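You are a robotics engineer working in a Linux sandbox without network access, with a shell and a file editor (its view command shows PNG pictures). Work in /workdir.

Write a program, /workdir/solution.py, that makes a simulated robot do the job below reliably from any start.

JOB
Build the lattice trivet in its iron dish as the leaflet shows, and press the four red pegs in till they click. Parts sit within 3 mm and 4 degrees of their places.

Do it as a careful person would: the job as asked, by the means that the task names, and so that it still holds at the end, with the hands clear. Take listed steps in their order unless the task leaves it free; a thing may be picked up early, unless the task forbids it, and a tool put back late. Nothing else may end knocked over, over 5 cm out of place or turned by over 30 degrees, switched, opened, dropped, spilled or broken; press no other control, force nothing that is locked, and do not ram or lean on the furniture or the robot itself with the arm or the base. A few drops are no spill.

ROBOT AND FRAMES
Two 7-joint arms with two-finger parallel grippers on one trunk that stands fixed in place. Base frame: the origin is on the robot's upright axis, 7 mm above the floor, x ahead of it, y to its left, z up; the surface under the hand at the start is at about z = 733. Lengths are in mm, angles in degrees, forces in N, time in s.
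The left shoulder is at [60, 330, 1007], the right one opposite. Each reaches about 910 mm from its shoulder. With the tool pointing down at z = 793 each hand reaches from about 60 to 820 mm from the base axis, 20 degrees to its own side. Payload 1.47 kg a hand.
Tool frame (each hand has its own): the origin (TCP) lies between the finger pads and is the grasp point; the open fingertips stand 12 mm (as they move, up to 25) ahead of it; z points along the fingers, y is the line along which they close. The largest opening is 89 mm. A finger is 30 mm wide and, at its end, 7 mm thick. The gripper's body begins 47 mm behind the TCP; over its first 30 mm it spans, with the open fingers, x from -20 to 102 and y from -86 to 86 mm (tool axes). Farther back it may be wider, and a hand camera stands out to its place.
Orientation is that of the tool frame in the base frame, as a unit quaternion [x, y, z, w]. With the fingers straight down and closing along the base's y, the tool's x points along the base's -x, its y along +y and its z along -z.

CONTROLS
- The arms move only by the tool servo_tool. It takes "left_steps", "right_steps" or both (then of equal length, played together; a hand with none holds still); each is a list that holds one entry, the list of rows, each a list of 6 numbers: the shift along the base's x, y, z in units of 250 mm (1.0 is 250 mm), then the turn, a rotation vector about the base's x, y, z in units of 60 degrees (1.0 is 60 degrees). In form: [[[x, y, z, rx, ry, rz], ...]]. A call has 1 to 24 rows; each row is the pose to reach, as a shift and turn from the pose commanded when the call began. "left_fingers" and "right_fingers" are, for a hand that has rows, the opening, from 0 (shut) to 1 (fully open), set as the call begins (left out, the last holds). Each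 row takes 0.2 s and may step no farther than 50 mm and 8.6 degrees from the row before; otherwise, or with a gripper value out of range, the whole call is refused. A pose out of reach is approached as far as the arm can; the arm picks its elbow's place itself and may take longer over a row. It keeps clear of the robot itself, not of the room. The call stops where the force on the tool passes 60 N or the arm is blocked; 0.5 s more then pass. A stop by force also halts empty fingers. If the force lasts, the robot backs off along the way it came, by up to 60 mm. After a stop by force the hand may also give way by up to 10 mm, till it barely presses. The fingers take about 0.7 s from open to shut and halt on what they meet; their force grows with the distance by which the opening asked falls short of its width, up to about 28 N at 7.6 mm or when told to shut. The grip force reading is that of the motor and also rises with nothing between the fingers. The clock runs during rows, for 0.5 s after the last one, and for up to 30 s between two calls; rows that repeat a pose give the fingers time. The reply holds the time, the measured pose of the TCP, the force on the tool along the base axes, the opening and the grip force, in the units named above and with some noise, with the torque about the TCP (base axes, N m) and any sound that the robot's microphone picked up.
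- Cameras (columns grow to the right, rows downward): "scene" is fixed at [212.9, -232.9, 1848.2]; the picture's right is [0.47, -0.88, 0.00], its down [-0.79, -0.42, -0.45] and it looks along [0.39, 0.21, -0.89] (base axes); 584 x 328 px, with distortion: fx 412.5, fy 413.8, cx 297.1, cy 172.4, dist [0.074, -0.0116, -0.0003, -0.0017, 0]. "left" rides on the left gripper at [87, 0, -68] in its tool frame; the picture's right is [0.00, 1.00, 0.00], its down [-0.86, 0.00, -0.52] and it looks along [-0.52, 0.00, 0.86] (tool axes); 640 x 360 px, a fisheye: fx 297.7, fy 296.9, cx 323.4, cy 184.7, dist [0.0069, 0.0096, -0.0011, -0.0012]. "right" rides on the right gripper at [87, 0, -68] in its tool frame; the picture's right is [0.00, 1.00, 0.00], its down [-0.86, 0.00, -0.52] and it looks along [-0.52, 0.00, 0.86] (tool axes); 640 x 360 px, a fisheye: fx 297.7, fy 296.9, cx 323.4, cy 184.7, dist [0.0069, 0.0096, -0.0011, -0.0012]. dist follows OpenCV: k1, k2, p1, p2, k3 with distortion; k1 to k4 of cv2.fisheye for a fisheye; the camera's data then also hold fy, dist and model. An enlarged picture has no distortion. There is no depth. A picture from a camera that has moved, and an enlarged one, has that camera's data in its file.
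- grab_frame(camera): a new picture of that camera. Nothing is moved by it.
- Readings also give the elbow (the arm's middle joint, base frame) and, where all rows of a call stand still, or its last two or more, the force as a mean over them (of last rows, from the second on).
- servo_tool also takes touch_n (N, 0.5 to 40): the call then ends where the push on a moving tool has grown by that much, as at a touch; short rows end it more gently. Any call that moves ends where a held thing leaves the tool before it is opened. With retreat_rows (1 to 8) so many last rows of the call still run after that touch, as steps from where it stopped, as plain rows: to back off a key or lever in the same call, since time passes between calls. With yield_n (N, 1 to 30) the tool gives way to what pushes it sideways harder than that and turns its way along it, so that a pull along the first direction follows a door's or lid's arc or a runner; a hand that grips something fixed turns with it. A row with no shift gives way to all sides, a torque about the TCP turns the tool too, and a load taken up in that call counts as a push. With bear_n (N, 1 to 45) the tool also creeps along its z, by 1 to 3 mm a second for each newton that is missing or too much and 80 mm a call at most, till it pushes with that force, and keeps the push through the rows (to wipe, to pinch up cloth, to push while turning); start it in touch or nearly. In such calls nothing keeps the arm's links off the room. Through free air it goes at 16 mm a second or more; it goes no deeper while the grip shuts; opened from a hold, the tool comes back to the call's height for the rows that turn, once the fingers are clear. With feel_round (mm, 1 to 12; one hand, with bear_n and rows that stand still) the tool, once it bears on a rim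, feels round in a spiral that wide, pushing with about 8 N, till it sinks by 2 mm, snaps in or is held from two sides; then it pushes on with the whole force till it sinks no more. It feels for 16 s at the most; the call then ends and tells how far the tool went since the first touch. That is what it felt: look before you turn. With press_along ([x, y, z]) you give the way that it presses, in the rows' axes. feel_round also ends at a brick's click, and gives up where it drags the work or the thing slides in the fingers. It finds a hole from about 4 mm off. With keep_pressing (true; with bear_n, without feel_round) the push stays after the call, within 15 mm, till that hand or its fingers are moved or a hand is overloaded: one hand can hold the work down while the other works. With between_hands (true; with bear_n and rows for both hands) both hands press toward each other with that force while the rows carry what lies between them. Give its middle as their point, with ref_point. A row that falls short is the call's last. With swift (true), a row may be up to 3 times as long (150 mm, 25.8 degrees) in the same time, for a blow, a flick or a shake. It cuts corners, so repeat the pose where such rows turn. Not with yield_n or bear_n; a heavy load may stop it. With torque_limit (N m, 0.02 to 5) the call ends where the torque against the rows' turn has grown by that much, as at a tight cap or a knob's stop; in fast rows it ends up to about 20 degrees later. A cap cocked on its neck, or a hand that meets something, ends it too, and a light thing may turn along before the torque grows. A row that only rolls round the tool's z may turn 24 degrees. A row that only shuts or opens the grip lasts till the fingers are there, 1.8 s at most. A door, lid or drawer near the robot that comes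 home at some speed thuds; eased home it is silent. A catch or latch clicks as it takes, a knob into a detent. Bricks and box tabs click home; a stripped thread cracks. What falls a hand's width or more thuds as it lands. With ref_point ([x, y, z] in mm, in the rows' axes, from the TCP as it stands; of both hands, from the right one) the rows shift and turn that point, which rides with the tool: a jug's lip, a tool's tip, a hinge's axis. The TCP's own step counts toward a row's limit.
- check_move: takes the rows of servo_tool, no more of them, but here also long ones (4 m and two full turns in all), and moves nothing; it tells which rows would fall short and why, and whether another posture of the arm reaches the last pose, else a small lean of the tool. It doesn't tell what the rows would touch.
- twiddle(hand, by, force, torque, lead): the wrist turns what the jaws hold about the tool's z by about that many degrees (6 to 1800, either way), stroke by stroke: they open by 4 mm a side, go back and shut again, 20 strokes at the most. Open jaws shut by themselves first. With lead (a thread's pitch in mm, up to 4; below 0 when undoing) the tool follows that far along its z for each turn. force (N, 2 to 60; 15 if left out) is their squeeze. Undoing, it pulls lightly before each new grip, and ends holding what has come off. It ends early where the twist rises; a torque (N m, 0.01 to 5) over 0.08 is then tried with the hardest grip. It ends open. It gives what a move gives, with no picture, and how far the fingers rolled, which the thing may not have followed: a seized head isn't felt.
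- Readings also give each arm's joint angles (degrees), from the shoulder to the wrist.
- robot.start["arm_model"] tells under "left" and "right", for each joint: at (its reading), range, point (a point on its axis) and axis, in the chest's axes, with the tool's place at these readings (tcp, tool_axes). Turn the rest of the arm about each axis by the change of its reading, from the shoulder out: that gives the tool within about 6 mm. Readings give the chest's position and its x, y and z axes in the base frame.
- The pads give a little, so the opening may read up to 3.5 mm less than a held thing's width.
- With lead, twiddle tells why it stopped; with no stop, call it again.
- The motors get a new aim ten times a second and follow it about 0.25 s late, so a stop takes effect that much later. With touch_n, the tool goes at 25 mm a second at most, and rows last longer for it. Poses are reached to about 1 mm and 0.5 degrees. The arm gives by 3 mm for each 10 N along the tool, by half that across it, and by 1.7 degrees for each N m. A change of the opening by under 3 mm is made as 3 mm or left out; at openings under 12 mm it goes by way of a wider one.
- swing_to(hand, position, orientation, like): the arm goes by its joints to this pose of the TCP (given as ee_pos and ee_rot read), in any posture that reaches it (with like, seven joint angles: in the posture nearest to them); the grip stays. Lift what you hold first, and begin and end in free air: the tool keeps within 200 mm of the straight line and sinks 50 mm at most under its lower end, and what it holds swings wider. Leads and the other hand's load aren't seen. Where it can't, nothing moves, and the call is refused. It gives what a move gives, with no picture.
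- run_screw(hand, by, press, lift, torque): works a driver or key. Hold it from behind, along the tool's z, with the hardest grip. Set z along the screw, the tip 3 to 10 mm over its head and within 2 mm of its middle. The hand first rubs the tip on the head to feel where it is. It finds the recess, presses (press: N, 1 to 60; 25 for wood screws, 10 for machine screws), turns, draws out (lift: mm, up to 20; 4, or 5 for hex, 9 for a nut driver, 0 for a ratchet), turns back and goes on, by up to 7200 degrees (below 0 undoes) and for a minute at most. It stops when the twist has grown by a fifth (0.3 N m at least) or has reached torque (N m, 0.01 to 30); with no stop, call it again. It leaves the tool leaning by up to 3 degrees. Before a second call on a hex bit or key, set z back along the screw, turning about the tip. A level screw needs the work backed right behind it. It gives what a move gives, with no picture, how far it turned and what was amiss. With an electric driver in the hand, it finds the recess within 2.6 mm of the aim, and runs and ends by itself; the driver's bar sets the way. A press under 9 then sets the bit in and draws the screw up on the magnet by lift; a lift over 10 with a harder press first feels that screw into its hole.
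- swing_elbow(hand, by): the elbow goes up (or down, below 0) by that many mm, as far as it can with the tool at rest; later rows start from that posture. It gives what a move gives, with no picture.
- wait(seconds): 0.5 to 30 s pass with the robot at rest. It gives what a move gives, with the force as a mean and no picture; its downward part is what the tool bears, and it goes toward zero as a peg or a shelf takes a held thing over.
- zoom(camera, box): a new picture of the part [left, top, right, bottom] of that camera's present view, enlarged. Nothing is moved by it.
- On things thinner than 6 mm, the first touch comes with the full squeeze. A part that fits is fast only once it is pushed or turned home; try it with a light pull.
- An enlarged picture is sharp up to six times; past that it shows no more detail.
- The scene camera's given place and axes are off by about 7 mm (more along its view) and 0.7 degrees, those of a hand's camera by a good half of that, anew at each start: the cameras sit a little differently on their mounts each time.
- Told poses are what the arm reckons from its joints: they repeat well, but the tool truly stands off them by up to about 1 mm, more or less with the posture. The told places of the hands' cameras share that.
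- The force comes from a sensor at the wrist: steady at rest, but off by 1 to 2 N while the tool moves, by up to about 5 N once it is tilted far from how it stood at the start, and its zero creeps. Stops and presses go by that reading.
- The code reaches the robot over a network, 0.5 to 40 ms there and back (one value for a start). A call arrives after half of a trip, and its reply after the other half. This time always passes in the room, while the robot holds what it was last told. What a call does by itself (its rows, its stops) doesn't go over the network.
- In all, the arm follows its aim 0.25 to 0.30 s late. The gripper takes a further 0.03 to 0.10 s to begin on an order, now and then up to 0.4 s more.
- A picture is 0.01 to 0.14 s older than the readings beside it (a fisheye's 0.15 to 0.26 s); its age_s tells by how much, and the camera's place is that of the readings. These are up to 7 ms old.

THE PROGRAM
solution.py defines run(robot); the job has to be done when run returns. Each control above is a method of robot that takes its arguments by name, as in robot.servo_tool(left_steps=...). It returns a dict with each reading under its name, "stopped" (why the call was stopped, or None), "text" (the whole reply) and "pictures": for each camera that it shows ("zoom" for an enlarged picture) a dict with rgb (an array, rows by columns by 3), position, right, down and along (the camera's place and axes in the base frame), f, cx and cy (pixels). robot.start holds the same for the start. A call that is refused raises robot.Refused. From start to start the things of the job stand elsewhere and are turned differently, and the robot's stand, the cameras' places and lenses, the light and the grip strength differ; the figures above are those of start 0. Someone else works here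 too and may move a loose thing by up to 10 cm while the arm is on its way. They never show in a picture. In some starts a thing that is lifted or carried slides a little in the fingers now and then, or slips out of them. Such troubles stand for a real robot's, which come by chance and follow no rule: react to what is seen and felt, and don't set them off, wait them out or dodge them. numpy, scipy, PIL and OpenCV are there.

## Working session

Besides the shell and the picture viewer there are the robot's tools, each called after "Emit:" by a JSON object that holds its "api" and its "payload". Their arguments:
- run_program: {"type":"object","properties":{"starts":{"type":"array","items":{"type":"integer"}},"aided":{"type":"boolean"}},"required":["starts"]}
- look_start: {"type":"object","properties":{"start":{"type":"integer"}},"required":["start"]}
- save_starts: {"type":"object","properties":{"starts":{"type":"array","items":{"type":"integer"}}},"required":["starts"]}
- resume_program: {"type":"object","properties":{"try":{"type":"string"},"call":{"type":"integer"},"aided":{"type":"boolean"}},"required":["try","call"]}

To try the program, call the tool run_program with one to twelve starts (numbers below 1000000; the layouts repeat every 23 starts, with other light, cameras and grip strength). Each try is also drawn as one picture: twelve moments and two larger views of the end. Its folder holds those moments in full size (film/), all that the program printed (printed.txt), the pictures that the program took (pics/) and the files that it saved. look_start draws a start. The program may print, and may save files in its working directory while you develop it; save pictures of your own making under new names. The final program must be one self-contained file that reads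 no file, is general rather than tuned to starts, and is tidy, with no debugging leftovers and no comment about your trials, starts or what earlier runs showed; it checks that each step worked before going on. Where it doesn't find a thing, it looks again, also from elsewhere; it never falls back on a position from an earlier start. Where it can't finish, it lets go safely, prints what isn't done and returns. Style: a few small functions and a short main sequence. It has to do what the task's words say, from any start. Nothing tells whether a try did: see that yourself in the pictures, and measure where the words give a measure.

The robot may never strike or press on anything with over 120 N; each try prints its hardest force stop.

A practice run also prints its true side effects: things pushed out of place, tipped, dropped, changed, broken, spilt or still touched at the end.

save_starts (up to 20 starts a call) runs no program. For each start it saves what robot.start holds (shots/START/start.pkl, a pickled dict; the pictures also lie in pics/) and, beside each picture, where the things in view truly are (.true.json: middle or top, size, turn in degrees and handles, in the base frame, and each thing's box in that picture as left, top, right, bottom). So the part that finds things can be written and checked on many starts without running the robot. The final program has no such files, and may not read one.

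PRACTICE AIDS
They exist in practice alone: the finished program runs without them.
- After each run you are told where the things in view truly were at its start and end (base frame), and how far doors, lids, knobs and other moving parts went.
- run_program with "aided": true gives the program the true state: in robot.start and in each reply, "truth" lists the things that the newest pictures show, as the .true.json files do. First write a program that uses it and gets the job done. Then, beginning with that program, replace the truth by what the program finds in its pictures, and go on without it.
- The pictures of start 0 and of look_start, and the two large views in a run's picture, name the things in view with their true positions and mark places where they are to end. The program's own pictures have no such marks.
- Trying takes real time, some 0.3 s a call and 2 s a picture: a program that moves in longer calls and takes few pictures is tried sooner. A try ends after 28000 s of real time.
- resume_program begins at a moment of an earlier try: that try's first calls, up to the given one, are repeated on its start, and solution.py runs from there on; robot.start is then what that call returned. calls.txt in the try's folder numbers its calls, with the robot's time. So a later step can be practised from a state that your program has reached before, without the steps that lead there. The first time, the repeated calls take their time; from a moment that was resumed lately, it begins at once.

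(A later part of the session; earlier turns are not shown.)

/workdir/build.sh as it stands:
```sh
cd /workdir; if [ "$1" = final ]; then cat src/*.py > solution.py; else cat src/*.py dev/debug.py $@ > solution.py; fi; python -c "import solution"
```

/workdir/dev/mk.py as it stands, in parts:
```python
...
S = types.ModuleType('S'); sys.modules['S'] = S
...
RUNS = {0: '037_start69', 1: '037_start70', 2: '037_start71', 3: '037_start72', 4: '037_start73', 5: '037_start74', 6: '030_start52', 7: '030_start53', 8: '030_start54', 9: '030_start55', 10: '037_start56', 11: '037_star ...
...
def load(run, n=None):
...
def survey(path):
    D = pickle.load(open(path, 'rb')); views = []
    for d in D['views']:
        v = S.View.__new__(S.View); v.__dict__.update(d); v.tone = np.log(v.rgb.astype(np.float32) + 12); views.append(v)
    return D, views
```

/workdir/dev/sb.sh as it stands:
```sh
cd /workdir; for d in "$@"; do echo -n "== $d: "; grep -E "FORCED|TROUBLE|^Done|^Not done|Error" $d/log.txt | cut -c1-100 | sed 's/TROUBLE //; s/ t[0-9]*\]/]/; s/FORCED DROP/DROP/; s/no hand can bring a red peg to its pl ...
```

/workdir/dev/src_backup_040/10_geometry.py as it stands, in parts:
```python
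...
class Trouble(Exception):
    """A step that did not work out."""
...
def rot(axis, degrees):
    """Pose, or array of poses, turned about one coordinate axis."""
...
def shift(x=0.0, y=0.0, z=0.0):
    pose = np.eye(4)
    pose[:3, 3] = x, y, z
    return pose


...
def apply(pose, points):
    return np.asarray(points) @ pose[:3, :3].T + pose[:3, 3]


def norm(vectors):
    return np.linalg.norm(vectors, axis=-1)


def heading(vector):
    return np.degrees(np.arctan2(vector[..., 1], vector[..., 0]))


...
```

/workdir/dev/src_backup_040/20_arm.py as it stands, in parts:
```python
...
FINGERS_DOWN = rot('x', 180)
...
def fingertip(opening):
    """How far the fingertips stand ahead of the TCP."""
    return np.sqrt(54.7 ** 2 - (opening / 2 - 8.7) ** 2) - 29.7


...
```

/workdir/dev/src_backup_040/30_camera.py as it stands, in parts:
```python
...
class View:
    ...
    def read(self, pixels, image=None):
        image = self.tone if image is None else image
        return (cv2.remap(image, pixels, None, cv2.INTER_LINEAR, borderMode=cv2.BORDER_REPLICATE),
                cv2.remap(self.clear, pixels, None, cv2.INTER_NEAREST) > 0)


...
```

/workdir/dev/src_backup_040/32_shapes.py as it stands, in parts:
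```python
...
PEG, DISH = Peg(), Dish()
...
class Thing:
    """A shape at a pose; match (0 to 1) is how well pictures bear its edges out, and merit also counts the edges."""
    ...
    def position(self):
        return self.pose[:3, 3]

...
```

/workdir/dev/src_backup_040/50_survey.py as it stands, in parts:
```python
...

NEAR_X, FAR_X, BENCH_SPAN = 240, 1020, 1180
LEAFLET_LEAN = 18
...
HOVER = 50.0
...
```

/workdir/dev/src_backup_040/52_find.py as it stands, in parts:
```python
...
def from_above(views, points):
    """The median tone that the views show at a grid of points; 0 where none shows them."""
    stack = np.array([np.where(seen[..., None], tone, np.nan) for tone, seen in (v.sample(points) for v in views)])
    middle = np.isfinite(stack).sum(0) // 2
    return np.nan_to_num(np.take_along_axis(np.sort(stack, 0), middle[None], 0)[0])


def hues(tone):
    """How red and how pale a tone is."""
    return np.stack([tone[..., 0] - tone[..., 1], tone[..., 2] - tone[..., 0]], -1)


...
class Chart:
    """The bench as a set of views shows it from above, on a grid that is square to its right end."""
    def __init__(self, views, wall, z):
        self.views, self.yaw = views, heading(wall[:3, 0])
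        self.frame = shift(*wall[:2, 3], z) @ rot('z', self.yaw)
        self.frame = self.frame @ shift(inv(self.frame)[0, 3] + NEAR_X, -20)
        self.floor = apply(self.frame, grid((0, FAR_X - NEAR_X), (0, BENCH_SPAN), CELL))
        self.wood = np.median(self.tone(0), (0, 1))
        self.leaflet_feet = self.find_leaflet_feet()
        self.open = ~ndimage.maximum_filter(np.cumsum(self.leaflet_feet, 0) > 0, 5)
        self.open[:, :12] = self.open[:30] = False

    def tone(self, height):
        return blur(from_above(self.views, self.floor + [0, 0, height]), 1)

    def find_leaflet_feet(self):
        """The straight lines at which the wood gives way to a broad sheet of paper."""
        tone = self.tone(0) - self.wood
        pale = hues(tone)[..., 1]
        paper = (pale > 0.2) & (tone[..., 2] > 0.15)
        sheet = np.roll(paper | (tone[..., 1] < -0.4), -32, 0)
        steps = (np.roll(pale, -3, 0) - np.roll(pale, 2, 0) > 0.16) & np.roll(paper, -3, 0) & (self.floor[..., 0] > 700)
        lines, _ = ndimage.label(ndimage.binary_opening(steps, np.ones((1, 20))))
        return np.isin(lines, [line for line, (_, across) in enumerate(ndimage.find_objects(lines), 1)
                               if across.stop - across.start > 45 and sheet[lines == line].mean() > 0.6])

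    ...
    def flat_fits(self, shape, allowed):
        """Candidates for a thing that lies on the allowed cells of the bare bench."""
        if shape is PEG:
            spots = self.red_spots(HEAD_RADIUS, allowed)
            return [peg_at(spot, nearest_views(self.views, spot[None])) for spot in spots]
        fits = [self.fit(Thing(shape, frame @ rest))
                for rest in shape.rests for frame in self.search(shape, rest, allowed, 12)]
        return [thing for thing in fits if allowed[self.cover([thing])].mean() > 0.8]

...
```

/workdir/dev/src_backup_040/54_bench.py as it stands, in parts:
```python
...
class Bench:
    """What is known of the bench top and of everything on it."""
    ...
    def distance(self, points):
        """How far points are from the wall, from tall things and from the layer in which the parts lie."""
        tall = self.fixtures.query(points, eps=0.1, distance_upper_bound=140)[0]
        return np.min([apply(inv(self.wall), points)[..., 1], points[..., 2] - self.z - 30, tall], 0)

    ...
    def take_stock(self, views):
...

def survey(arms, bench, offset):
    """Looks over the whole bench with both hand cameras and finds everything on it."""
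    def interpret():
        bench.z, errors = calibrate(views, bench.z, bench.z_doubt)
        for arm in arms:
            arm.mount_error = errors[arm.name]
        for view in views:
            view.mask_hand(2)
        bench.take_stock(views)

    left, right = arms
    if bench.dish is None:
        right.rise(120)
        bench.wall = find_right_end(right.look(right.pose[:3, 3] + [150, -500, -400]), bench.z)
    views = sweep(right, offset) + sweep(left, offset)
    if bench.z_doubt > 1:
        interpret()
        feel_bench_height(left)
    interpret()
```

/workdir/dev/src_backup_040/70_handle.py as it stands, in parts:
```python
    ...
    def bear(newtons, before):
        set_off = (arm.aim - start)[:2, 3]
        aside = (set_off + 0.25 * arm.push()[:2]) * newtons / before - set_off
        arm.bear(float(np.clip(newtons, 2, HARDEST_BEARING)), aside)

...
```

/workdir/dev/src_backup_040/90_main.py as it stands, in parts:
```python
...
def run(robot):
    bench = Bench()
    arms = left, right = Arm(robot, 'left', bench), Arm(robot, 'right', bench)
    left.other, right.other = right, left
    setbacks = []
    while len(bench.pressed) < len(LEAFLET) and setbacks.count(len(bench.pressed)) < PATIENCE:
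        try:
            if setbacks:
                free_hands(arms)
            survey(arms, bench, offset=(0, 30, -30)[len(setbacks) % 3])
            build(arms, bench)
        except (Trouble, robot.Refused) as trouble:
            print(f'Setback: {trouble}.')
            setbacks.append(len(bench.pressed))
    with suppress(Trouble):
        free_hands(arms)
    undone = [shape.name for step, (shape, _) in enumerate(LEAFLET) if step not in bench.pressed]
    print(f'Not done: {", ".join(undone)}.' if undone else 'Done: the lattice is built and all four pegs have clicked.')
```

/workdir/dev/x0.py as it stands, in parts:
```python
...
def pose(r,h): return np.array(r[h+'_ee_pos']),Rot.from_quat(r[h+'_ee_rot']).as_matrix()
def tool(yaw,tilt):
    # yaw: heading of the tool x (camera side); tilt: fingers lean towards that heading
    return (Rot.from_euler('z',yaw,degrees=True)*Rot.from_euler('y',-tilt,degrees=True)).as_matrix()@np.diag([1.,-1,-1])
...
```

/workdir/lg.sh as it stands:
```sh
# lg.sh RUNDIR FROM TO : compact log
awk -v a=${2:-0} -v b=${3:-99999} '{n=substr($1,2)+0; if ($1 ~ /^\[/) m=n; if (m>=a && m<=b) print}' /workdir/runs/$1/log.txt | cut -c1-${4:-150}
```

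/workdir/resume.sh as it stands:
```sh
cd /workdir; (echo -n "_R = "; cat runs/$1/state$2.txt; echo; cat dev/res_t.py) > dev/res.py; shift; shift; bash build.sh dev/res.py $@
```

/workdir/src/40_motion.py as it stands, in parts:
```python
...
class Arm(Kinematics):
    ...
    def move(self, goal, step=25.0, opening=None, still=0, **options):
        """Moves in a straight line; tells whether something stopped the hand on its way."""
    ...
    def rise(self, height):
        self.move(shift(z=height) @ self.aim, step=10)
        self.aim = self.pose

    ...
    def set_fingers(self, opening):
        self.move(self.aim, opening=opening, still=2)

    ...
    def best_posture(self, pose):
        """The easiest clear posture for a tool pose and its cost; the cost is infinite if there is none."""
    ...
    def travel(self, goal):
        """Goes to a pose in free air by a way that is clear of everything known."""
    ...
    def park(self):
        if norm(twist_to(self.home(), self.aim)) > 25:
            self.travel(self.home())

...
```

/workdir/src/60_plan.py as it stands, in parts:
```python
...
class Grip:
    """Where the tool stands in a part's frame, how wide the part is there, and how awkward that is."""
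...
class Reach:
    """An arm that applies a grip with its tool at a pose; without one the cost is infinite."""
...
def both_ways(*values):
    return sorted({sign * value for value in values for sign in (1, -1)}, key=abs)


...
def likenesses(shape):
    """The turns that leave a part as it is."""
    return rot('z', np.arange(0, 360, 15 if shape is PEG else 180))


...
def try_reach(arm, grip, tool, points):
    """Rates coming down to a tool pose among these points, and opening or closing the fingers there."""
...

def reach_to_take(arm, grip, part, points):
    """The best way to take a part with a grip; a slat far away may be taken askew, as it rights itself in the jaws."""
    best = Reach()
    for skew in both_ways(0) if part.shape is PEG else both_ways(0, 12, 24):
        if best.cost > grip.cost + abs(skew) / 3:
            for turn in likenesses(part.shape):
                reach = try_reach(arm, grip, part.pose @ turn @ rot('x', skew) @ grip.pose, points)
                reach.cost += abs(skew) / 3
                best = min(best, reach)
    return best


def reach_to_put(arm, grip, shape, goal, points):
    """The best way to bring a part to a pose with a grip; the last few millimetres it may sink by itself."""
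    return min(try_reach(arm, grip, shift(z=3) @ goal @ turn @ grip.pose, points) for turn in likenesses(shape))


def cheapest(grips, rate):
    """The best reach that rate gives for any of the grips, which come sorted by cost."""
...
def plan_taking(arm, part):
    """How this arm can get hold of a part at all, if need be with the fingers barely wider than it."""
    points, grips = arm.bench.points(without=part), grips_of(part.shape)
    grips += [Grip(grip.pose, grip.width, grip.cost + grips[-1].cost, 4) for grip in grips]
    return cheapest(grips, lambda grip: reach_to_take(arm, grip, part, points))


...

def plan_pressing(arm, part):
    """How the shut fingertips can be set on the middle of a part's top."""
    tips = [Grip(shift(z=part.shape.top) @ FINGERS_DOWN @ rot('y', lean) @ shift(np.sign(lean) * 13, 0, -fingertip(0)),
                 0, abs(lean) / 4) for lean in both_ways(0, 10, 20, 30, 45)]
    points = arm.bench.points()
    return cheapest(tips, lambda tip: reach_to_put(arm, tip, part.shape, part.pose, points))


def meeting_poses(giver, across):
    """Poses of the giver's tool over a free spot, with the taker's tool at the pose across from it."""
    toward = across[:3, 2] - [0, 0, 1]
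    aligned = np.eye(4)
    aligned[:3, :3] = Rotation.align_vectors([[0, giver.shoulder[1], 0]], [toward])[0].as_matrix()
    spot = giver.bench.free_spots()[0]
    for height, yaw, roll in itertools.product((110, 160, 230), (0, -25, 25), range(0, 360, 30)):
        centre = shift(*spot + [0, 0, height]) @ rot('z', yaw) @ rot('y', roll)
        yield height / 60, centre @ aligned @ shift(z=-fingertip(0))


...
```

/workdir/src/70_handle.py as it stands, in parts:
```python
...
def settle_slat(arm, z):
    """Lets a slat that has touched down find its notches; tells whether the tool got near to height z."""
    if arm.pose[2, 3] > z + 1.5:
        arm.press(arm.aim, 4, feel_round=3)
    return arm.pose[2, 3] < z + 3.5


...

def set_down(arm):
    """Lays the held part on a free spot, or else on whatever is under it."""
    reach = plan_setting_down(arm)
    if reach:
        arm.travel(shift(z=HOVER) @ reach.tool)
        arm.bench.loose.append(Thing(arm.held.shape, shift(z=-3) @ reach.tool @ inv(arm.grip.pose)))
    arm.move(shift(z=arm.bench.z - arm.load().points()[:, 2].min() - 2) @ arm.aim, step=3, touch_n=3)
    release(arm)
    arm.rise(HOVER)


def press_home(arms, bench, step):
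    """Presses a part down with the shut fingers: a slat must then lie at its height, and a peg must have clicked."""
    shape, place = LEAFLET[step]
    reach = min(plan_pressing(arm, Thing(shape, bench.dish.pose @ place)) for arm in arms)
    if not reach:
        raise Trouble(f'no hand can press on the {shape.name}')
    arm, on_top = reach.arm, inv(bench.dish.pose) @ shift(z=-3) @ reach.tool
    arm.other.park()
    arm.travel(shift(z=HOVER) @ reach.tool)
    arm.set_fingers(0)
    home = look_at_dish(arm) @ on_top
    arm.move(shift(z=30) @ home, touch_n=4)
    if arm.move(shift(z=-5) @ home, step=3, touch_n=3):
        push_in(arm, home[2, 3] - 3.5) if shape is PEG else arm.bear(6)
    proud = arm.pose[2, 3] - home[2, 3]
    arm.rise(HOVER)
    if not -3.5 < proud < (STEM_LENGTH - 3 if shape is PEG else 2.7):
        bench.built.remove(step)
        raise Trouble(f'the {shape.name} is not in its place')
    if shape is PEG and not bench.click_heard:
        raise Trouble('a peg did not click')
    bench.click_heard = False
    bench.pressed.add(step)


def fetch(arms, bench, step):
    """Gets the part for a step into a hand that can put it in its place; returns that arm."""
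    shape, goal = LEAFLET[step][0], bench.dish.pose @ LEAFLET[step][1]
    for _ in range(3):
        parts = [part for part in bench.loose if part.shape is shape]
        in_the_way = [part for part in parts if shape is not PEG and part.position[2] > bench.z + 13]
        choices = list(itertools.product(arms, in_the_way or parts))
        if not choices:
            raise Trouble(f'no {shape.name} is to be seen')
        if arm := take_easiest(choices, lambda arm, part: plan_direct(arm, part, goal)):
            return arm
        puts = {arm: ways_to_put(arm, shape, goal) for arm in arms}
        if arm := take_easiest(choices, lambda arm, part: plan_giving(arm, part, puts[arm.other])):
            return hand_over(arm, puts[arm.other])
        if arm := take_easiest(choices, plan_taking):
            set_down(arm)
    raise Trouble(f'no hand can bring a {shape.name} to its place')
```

View /tmp/a.png

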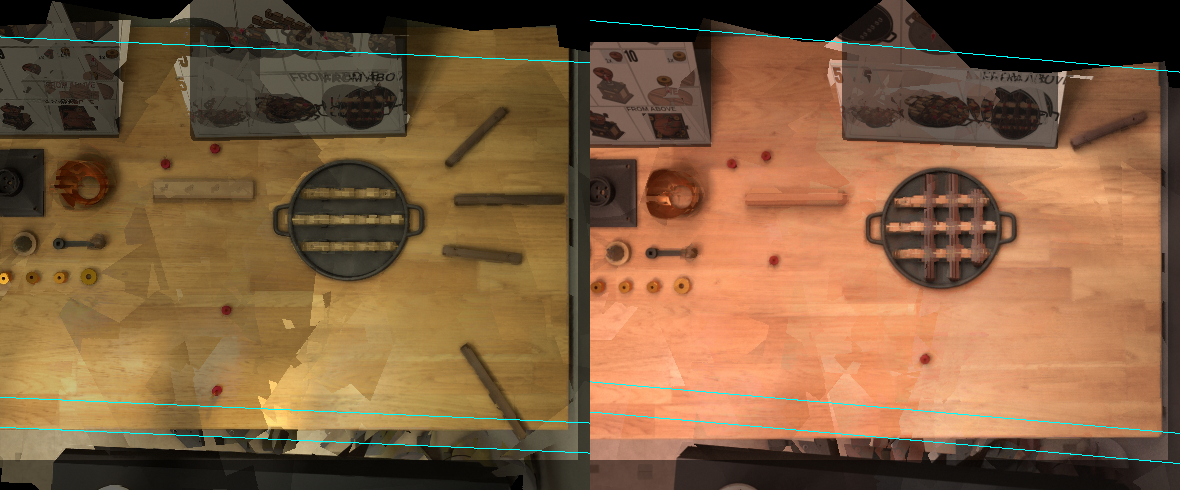

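```bash
cd /workdir && python - <<'EOF'
def sub(p, *pairs):
    s = open(p).read()
    for a, b in pairs:
        assert s.count(a) == 1, (p, a, s.count(a))
        s = s.replace(a, b)
    open(p, 'w').write(s)
s = open('src/60_plan.py').read()
old_take = s[s.index("def reach_to_take("):s.index("def reach_to_put(")]
old_press = s[s.index("def plan_pressing("):s.index("def meeting_poses(")]
sub('src/60_plan.py', (old_take, '''def reach_to_take(arm, grip, part, points):
    """The best way to take a part with a grip."""
    return min(try_reach(arm, grip, part.pose @ turn @ grip.pose, points) for turn in likenesses(part.shape))


'''), (old_press, '''def fingertips():
    """The ways to stand the shut fingers on a point, the best first."""
    return [Grip(FINGERS_DOWN @ rot('y', lean) @ shift(np.sign(lean) * 13, 0, -fingertip(0)), 0, abs(lean) / 4)
            for lean in both_ways(0, 10, 20, 30, 45, 55)]


def plan_pressing(arm, part):
    """How the shut fingers can be set on the middle of a part's top."""
    top, points = part.pose @ shift(z=part.shape.top), arm.bench.points()
    return cheapest(fingertips(), lambda tip: reach_to_put(arm, tip, part.shape, top, points))


def ways_to_draw(arm, slat):
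    """Reaches that set the shut fingers down behind a slat, each with a tool pose to which they can draw it nearer."""
    points, others = arm.bench.points(), arm.bench.points(without=slat)
    for turn, tip in itertools.product(both_ways(0, 25, 50), fingertips()):
        outward = shift(*slat.position[:2], arm.bench.z + 7) @ rot('z', heading(slat.position - arm.shoulder) + turn)
        hook = min(try_reach(arm, tip, outward @ shift(behind) @ tip.pose, points) for behind in range(20, 60, 6))
        for pull in range(10, 101, 10) if hook else ():
            end = outward @ shift(20 - pull) @ tip.pose
            if not try_reach(arm, tip, end, others) or slat.distance(others + pull * outward[:3, 0]).min() < 5:
                break
            yield Reach(hook.cost + abs(turn) / 10 - pull / 4, arm, tip, hook.tool), end


'''))
sub('src/70_handle.py',
("    return arm.pose[2, 3] < z + 3.5", "    return arm.pose[2, 3] < z + 6.5"),
("else arm.bear(6)\n", "else arm.bear(10)\n"),
("    bench.click_heard = False\n", "    bench.click_heard, bench.lifted = False, None\n"),
('''def fetch(arms''', '''def draw_nearer(arms, slat):
    """Draws a slat that is too far away to be gripped across the bench toward the robot."""
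    arm = min(arms, key=lambda arm: norm(slat.position - arm.shoulder))
    hook, end = min(ways_to_draw(arm, slat), key=lambda way: way[0], default=(Reach(), None))
    if not hook:
        raise Trouble(f'the {slat.shape.name} is out of reach')
    arm.other.park()
    arm.set_fingers(0)
    arm.travel(shift(z=HOVER) @ hook.tool)
    arm.move(hook.tool, step=3, touch_n=3)
    arm.move(shift(z=arm.aim[2, 3] - end[2, 3]) @ end, touch_n=8)
    arm.rise(HOVER)


def fetch(arms'''),
('''            set_down(arm)
    raise''', '''            set_down(arm)
        elif shape is not PEG:
            draw_nearer(arms, parts[0])
            survey(arms, bench)
    raise'''))
sub('src/50_survey.py', ("= 240, 1020, 1180", "= 190, 1060, 1180"))
sub('src/54_bench.py', ("def survey(arms, bench, offset):", "def survey(arms, bench, offset=0):"))
sub('src/90_main.py', ("(0, 30, -30)[len(setbacks) % 3]", "(0, 0, 60, -40)[len(setbacks) % 4]"))
sub('src/52_find.py', ("self.open[:30] = False", "self.open[:self.find_front_edge() + 5] = False"),
('''    def find_leaflet_feet(self):''', '''    def find_front_edge(self):
        """The row at which the wood begins."""
        return np.diff(np.median(hues(self.tone(0)[:60])[..., 1], 1)).argmin()

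    def find_leaflet_feet(self):'''), (".mean() > 0.8]", ".mean() > 0.7]"))
EOF
cd dev; cat > t_fe.py <<'EOF'
from mk import *
import cv2, multiprocessing as mp
def job(L):
    D, views = survey(f'/workdir/runs/{RUNS[L]}/survey2.pkl')
    c = S.Chart(views, D['wall'], D['z'])
    d = np.diff(np.median(S.hues(c.tone(0)[:70])[..., 1], 1)); e = c.find_front_edge()
    rest = np.delete(d, range(max(e-4,0), e+5))
    im = (np.exp(S.from_above(views, c.floor[:80])) - 12).clip(0, 255).astype(np.uint8); im[e, ::4] = (0,255,255)
    return f'{L} edge {190+2*e} step {d[e]:.2f} next {rest.min():.2f}', im[::-1, ::-1, ::-1]
r = mp.Pool(2).map(job, range(12))
print('\n'.join(x[0] for x in r)); ims=[x[1] for x in r]
cv2.imwrite('/tmp/a.png', np.hstack([np.vstack(ims[:6]), np.vstack(ims[6:])]))
EOF
OMP_NUM_THREADS=1 python t_fe.py
```

```text
0 edge 240 step -0.04 next -0.02
1 edge 290 step -0.05 next -0.03
2 edge 246 step -0.06 next -0.01
3 edge 242 step -0.03 next -0.02
4 edge 252 step -0.07 next -0.01
5 edge 226 step -0.05 next -0.02
6 edge 202 step -0.03 next -0.02
7 edge 204 step -0.06 next -0.01
8 edge 232 step -0.07 next -0.01
9 edge 200 step -0.03 next -0.00
10 edge 238 step -0.04 next -0.02
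11 edge 220 step -0.03 next -0.01
```

View /tmp/a.png

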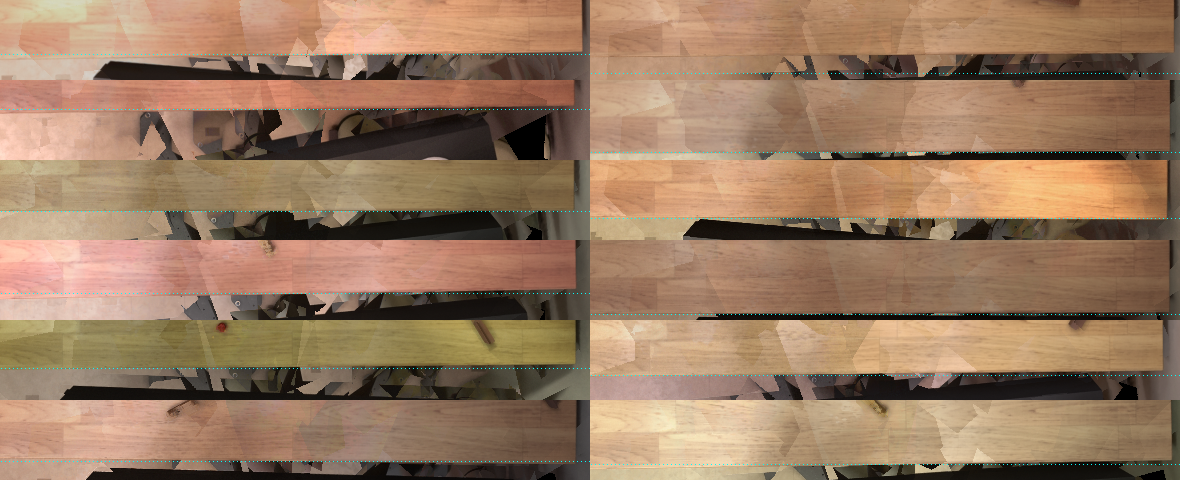

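```bash
cd /workdir && python - <<'EOF'
p='src/52_find.py'; s=open(p).read()
s=s.replace('''        return np.diff(np.median(hues(self.tone(0)[:60])[..., 1], 1)).argmin()
''','''        tone = self.tone(0)[:90]
        return np.flatnonzero(np.median(norm(tone[6:] - tone[:-6]), 1) > 0.2).max(initial=0)
''')
open(p,'w').write(s)
p='dev/t_fe.py'; s=open(p).read()
s=s.replace("d = np.diff(np.median(S.hues(c.tone(0)[:70])[..., 1], 1))","t = c.tone(0)[:90]; d = np.median(S.norm(t[6:]-t[:-6]),1)").replace("step {d[e]:.2f} next {rest.min():.2f}","step {d[max(e-4,0):e+1].max():.2f} wood {d[e+5:].max():.2f}")
open(p,'w').write(s)
EOF
cd dev; OMP_NUM_THREADS=1 python t_fe.py; cat > t_st.py <<'EOF'
from mk import *
import multiprocessing as mp, time
def job(p):
    D, views = survey(f'/workdir/runs/{p}.pkl'); t = time.process_time()
    b = S.Bench(); b.z, b.wall, b.built = D['z'], D['wall'], D['built']
    b.take_stock(views); out = []
    for x in b.loose:
        c = [o for o in D['truth'] if o['name'].endswith(x.shape.name)]
        q = S.apply(x.pose, [0, 0, -3.75]) if x.shape is S.PEG else x.position
        e = min(S.norm(q - o['centre']) for o in c); out.append((x.shape.name, round(x.match, 2), round(e, 1), x.position[:2].round()))
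    return f'{p} {len(b.loose)}/{12-len(b.built)} {time.process_time()-t:.0f}s minmatch {min(o[1] for o in out)} maxerr {max(o[2] for o in out)} ' + ' '.join(f'{o[0]} m{o[1]} e{o[2]} {o[3]}' for o in out if o[1] < .55 or o[2] > 3)
for r in mp.Pool(2).imap(job, sys.argv[1:]): print(r, flush=True)
EOF
OMP_NUM_THREADS=1 python t_st.py 045_start119/survey{3,4,5,6} 045_start115/survey{5,6,7}
```

```text
0 edge 238 step 0.44 wood 0.07
1 edge 292 step 0.60 wood 0.09
2 edge 248 step 0.40 wood 0.10
3 edge 240 step 0.43 wood 0.08
4 edge 256 step 0.64 wood 0.10
5 edge 226 step 0.43 wood 0.09
6 edge 240 step 0.44 wood 0.09
7 edge 206 step 0.72 wood 0.09
8 edge 232 step 0.98 wood 0.11
9 edge 204 step 2.48 wood 0.10
10 edge 244 step 0.87 wood 0.09
11 edge 220 step 0.70 wood 0.08
045_start119/survey3 9/9 24s minmatch 0.64 maxerr 1.3 
045_start119/survey4 8/8 24s minmatch 0.67 maxerr 1.4 
045_start119/survey5 8/8 24s minmatch 0.64 maxerr 1.3 
045_start119/survey6 8/8 23s minmatch 0.62 maxerr 1.2 
045_start115/survey5 5/6 15s minmatch 0.56 maxerr 1.1 
045_start115/survey6 5/6 16s minmatch 0.56 maxerr 1.2 
045_start115/survey7 5/6 16s minmatch 0.58 maxerr 1.2 
```

```bash
cd /workdir/dev; OMP_NUM_THREADS=1 python t_st.py $(cd ../runs; ls 030_*/survey2.pkl 037_*/survey2.pkl 045_*/survey2.pkl | sed 's/.pkl//')
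```

```text
030_start49/survey2 12/12 41s minmatch 0.61 maxerr 1.3 
030_start50/survey2 12/12 41s minmatch 0.72 maxerr 1.2 
030_start52/survey2 12/12 42s minmatch 0.64 maxerr 1.2 
030_start53/survey2 12/12 43s minmatch 0.6 maxerr 1.5 
030_start54/survey2 12/12 40s minmatch 0.69 maxerr 0.9 
030_start55/survey2 12/12 42s minmatch 0.61 maxerr 1.0 
037_start56/survey2 12/12 41s minmatch 0.66 maxerr 1.6 
037_start57/survey2 12/12 43s minmatch 0.64 maxerr 0.6 
037_start69/survey2 12/12 41s minmatch 0.54 maxerr 1.2 peg block m0.54 e1.0 [700. 270.]
037_start70/survey2 12/12 41s minmatch 0.61 maxerr 1.2 
037_start71/survey2 12/12 39s minmatch 0.66 maxerr 1.6 
037_start72/survey2 12/12 40s minmatch 0.62 maxerr 1.1 
037_start73/survey2 12/12 40s minmatch 0.67 maxerr 1.2 
037_start74/survey2 12/12 42s minmatch 0.56 maxerr 1.6 
045_start115/survey2 12/12 40s minmatch 0.5 maxerr 1.1 short walnut slat m0.53 e0.7 [ 641. -288.] short walnut slat m0.5 e1.0 [ 891. -341.]
045_start119/survey2 12/12 39s minmatch 0.68 maxerr 1.4 
045_start142/survey2 12/12 38s minmatch 0.64 maxerr 1.1 
045_start49/survey2 12/12 38s minmatch 0.61 maxerr 1.4 
045_start53/survey2 12/12 40s minmatch 0.6 maxerr 1.7 
045_start54/survey2 12/12 40s minmatch 0.69 maxerr 0.9 
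045_start92/survey2 12/12 40s minmatch 0.63 maxerr 1.8 
045_start96/survey2 12/12 39s minmatch 0.65 maxerr 1.1 
```

```bash
cd /workdir; ls runs/045_start115/state* runs/045_start92/state* | sed 's/runs.045_//' | tr '\n' ' '; cd dev; cat > t_dr.py <<'EOF'
from mk import *
import time
b, arms = load('045_start92', 233)
p = [x for x in b.loose if x.shape is S.SHORT_WALNUT][0]; i = b.loose.index(p); a = arms[1]
for x, y, yaw in ((890,-340,117),(890,-340,90),(930,-340,100),(950,-340,117),(850,-340,90),(810,-340,90),(790,-340,90),(820,-340,117),(900,-340,140),(950,-340,160)):
    p = b.loose[i] = S.Thing(p.shape, S.shift(x, y, b.z + 10) @ S.rot('z', yaw)); t = time.process_time()
    r = S.plan_taking(a, p)
    h, e = min(S.ways_to_draw(a, p), key=lambda w: w[0], default=(S.Reach(), None))
    print(x, y, yaw, f'take {r.cost:.1f} hook {h.cost:.1f} {time.process_time()-t:.0f}s', (h.tool[:3,3].round(), h.tool[:3,2].round(2), h.tool[:3,0].round(1), e[:3,3].round(), a.best_posture(h.tool)[0].round()) if h else '')
EOF
python t_dr.py
```

```text
start115/state100.txt start115/state174.txt start115/state202.txt start115/state229.txt start115/state255.txt start115/state281.txt start115/state308.txt start115/state386.txt start115/state467.txt start115/state539.txt start115/state609.txt start115/state74.txt start92/state100.txt start92/state128.txt start92/state155.txt start92/state181.txt start92/state207.txt start92/state233.txt start92/state330.txt start92/state415.txt start92/state499.txt start92/state586.txt start92/state74.txt 890 -340 117 take inf hook -10.3 1s (array([ 920., -340.,  767.]), array([ 0.71, -0.01, -0.71]), array([ 0.7, -0. ,  0.7]), array([ 802., -339.,  767.]), array([  6.,  84., -18.,  36.,  32.,  17., -14.]))
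890 -340 90 take inf hook -12.0 1s (array([ 914., -340.,  767.]), array([ 0.71, -0.01, -0.71]), array([ 0.7, -0. ,  0.7]), array([ 802., -339.,  767.]), array([ 10.,  82., -24.,  41.,  45.,  17., -22.]))
930 -340 100 take inf hook inf 0s 
950 -340 117 take inf hook inf 0s 
850 -340 90 take inf hook -16.5 2s (array([ 881., -340.,  768.]), array([ 0.5 , -0.01, -0.87]), array([ 0.9, -0. ,  0.5]), array([ 769., -339.,  768.]), array([ 12.,  77., -31.,  44.,  42.,  36., -16.]))
810 -340 90 take inf hook -18.9 3s (array([ 840., -340.,  768.]), array([ 0.34, -0.  , -0.94]), array([ 0.9, -0. ,  0.3]), array([ 734., -339.,  768.]), array([ 15.,  71., -33.,  52.,  40.,  46., -16.]))
790 -340 90 take inf hook -20.0 3s (array([ 819., -340.,  767.]), array([ 0.17, -0.  , -0.98]), array([ 1. , -0. ,  0.2]), array([ 719., -339.,  767.]), array([ 10.,  74., -31.,  39.,  33.,  62., -10.]))
820 -340 117 take 2.0 hook -18.0 2s (array([ 856., -340.,  768.]), array([ 0.34, -0.  , -0.94]), array([ 0.9, -0. ,  0.3]), array([ 744., -339.,  768.]), array([  9.,  76., -26.,  39.,  31.,  49., -10.]))
900 -340 140 take 5.6 hook inf 0s 
950 -340 160 take 4.6 hook inf 0s 
```

```bash
cd /workdir && python - <<'EOF'
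p='src/60_plan.py'; s=open(p).read()
a=s[s.index("    for turn, tip in itertools.product(both_ways(0, 25, 50)"):s.index("        hook = min(")]
s=s.replace(a,'''    for along, turn, tip in itertools.product(both_ways(0, 50), both_ways(0, 25, 50), fingertips()):
        spot = apply(slat.pose, [along, 0, 0])
        outward = shift(*spot[:2], arm.bench.z + 7) @ rot('z', heading(spot - arm.shoulder) + turn)
''').replace("hook.cost + abs(turn) / 10 - pull / 4","hook.cost + (abs(along) + abs(turn)) / 10 - pull / 4")
open(p,'w').write(s)
EOF
cd dev; sed -i 's/for x, y, yaw in .*/for x, y, yaw in ((890,-340,117),(900,-340,90),(915,-340,100),(915,-340,117),(930,-340,125),(940,-340,140)):/' t_dr.py; python t_dr.py; cd ..; bash resume.sh 045_start92 233
```

```text
890 -340 117 take inf hook -10.3 2s (array([ 920., -340.,  767.]), array([ 0.71, -0.01, -0.71]), array([ 0.7, -0. ,  0.7]), array([ 802., -339.,  767.]), array([  6.,  84., -18.,  36.,  32.,  17., -14.]))
900 -340 90 take inf hook -7.1 2s (array([ 924., -340.,  767.]), array([ 0.71, -0.01, -0.71]), array([ 0.7, -0. ,  0.7]), array([ 812., -339.,  767.]), array([ 2., 86., -8., 31., 13., 18., -6.]))
915 -340 100 take inf hook inf 1s 
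915 -340 117 take inf hook -1.7 1s (array([ 924., -294.,  765.]), array([ 0.82,  0.03, -0.57]), array([0.6, 0. , 0.8]), array([ 800., -299.,  765.]), array([  0.,  84.,   2.,  41., -14.,  -1.,  11.]))
930 -340 125 take inf hook inf 1s 
940 -340 140 take inf hook inf 1s 
```

Emit:
{"api": "resume_program", "payload": {"try": "045_start92", "call": 233, "aided": true}}

```text
start 92: the program ran to its end; ended at 1006 s after 328 calls; force stops 1, the hardest at 60 N; side effects: none; picture: runs/046_start92/film.png
truly, at the start (base frame, mm): short maple slat middle [532.0, 251.0, 743.0], turned -74.0 degrees; long maple slat middle [633.0, 277.0, 743.0], turned -85.0 degrees; short maple slat middle [431.0, 119.0, 743.0], turned -106.0 degrees; short walnut slat middle [641.0, -288.0, 743.0], turned -68.0 degrees; long walnut slat middle [450.0, -263.0, 743.0], turned -50.0 degrees; long walnut slat middle [714.0, -324.0, 743.0], turned -82.0 degrees; short walnut slat middle [890.0, -340.0, 743.0], turned 117.0 degrees; red peg middle [574.0, 303.0, 747.0], turned -122.0 degrees; red peg middle [759.0, 404.0, 747.0], turned 171.0 degrees; red peg middle [781.0, 337.0, 747.0], turned -30.0 degrees; red peg middle [403.0, -16.0, 747.0], turned 129.0 degrees; trivet dish middle [667.0, -25.0, 741.0], turned -85.0 degrees; peg block middle [700.0, 269.0, 751.0], turned -85.0 degrees; setting wheel middle [507.0, 483.0, 738.0], turned -85.0 degrees
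truly, at the end (base frame, mm): short maple slat middle [718.0, -20.0, 750.0], turned -85.0 degrees; long maple slat middle [666.0, -25.0, 750.0], turned -85.0 degrees; short maple slat middle [614.0, -30.0, 750.0], turned -85.0 degrees; short walnut slat middle [673.0, -97.0, 750.0], turned 5.0 degrees; long walnut slat middle [664.0, -1.0, 750.0], turned 5.0 degrees; long walnut slat middle [668.0, -49.0, 750.0], turned -175.0 degrees; short walnut slat middle [660.0, 47.0, 750.0], turned -175.0 degrees; red peg middle [608.0, 42.0, 757.0], turned 67.0 degrees; red peg middle [725.0, -92.0, 757.0], turned 120.0 degrees; red peg middle [711.0, 51.0, 757.0], turned -56.0 degrees; red peg middle [621.0, -102.0, 757.0], turned -33.0 degrees; thumb nut middle [499.0, 539.0, 739.0], turned -85.0 degrees; setting wheel middle [507.0, 483.0, 738.0], turned -85.0 degrees; thumb nut middle [494.0, 595.0, 739.0], turned -85.0 degrees; burr spindle middle [561.0, 616.0, 798.0], turned -85.0 degrees; mill crank middle [571.0, 506.0, 749.0], turned -85.0 degrees
Done: the lattice is built and all four pegs have clicked.
```

```bash
cd /workdir; bash dev/sb.sh runs/046_*; bash lg.sh 046_start92 0 12 150; grep -A12 "stock" runs/046_start92/log.txt | grep "walnut\|plan" | head -5 | cut -c1-150
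```

```text
== runs/046_start92: Done: the lattice is built and all four pegs have clicked.|
[0 t0] >> fetch [6]
[0 t0]   plan plan_direct left inf 1.4s 
[0 t0]   plan plan_direct right inf 1.1s 
[0 t0]   plan plan_giving left inf 0.1s 
[0 t0]   plan plan_giving right inf 0.1s 
[0 t0]   plan plan_taking left inf 0.3s 
[0 t0]   plan plan_taking right inf 0.3s 
[1 t415]     servo r {'right_fingers': 0} [672.8 -97.1 829.6] F [ 0.2  0.  -0.3] w 0.0  
[2 t416]     swing r  [ 754.9 -255.9  839.1] F [ 0.   0.4 -1.3] w 0.0 [ 9 43 -6 80 14 44 -5] 
[3 t418]     swing r  [ 837.3 -338.2  833. ] F [ 0.   0.1 -1.6] w 0.0 [  6  54 -12  70  30  30 -20] 
[4 t419]     swing r  [ 919.9 -340.9  816.3] F [ 0.5 -1.  -1.8] w 0.0 [  9  76 -21  44  37  19 -18] 
[5 t423]     servo r {'touch_n': 3} [ 919.6 -340.5  766.1] F [ 0.4 -0.8 -1.8] w 0.0  
[6 t428]     servo r {'touch_n': 8} [ 801.5 -339.1  766.7] F [ 0.4 -1.  -1.4] w 0.0  
[7 t431]     servo r  [ 801.4 -339.7  816.3] F [ 0.2 -1.1 -1.8] w 0.0  
[7 t431] >> survey []
[8 t432]     servo r {'right_fingers': 0} [ 801.3 -339.6  817.3] F [ 0.4 -0.9 -1.9] w 0.0  
[9 t435]     swing r  [ 380.5 -325.1 1044.5] F [-0.1 -0.3 -0.8] w 0.0 [ -4 -54   4 154   5  54  -4] 
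[12 t438]     swing r  [ 364.1 -308.1 1045. ] F [-1.   0.8 -1.3] w 0.0 [ -41  -42   19  140   37   86 -104] 
[70 t512]       short walnut slat [ 789. -353.  744.] 109 [0. 0. 1.] m=0.68 [-0.4 -0.5  0.6  0.3]
[70 t512]   plan plan_direct left inf 1.4s 
[70 t512]   plan plan_direct right 5.3 0.7s (array([ 796., -374.,  769.]), array([ 0.16, -0.47, -0.87]), array([21.,  0., 26.]), 16.0)
```

```bash
cd /workdir; bash build.sh; awk 'length > 120 {print FILENAME": "FNR}' src/*.py
```

```text
(no output)
```

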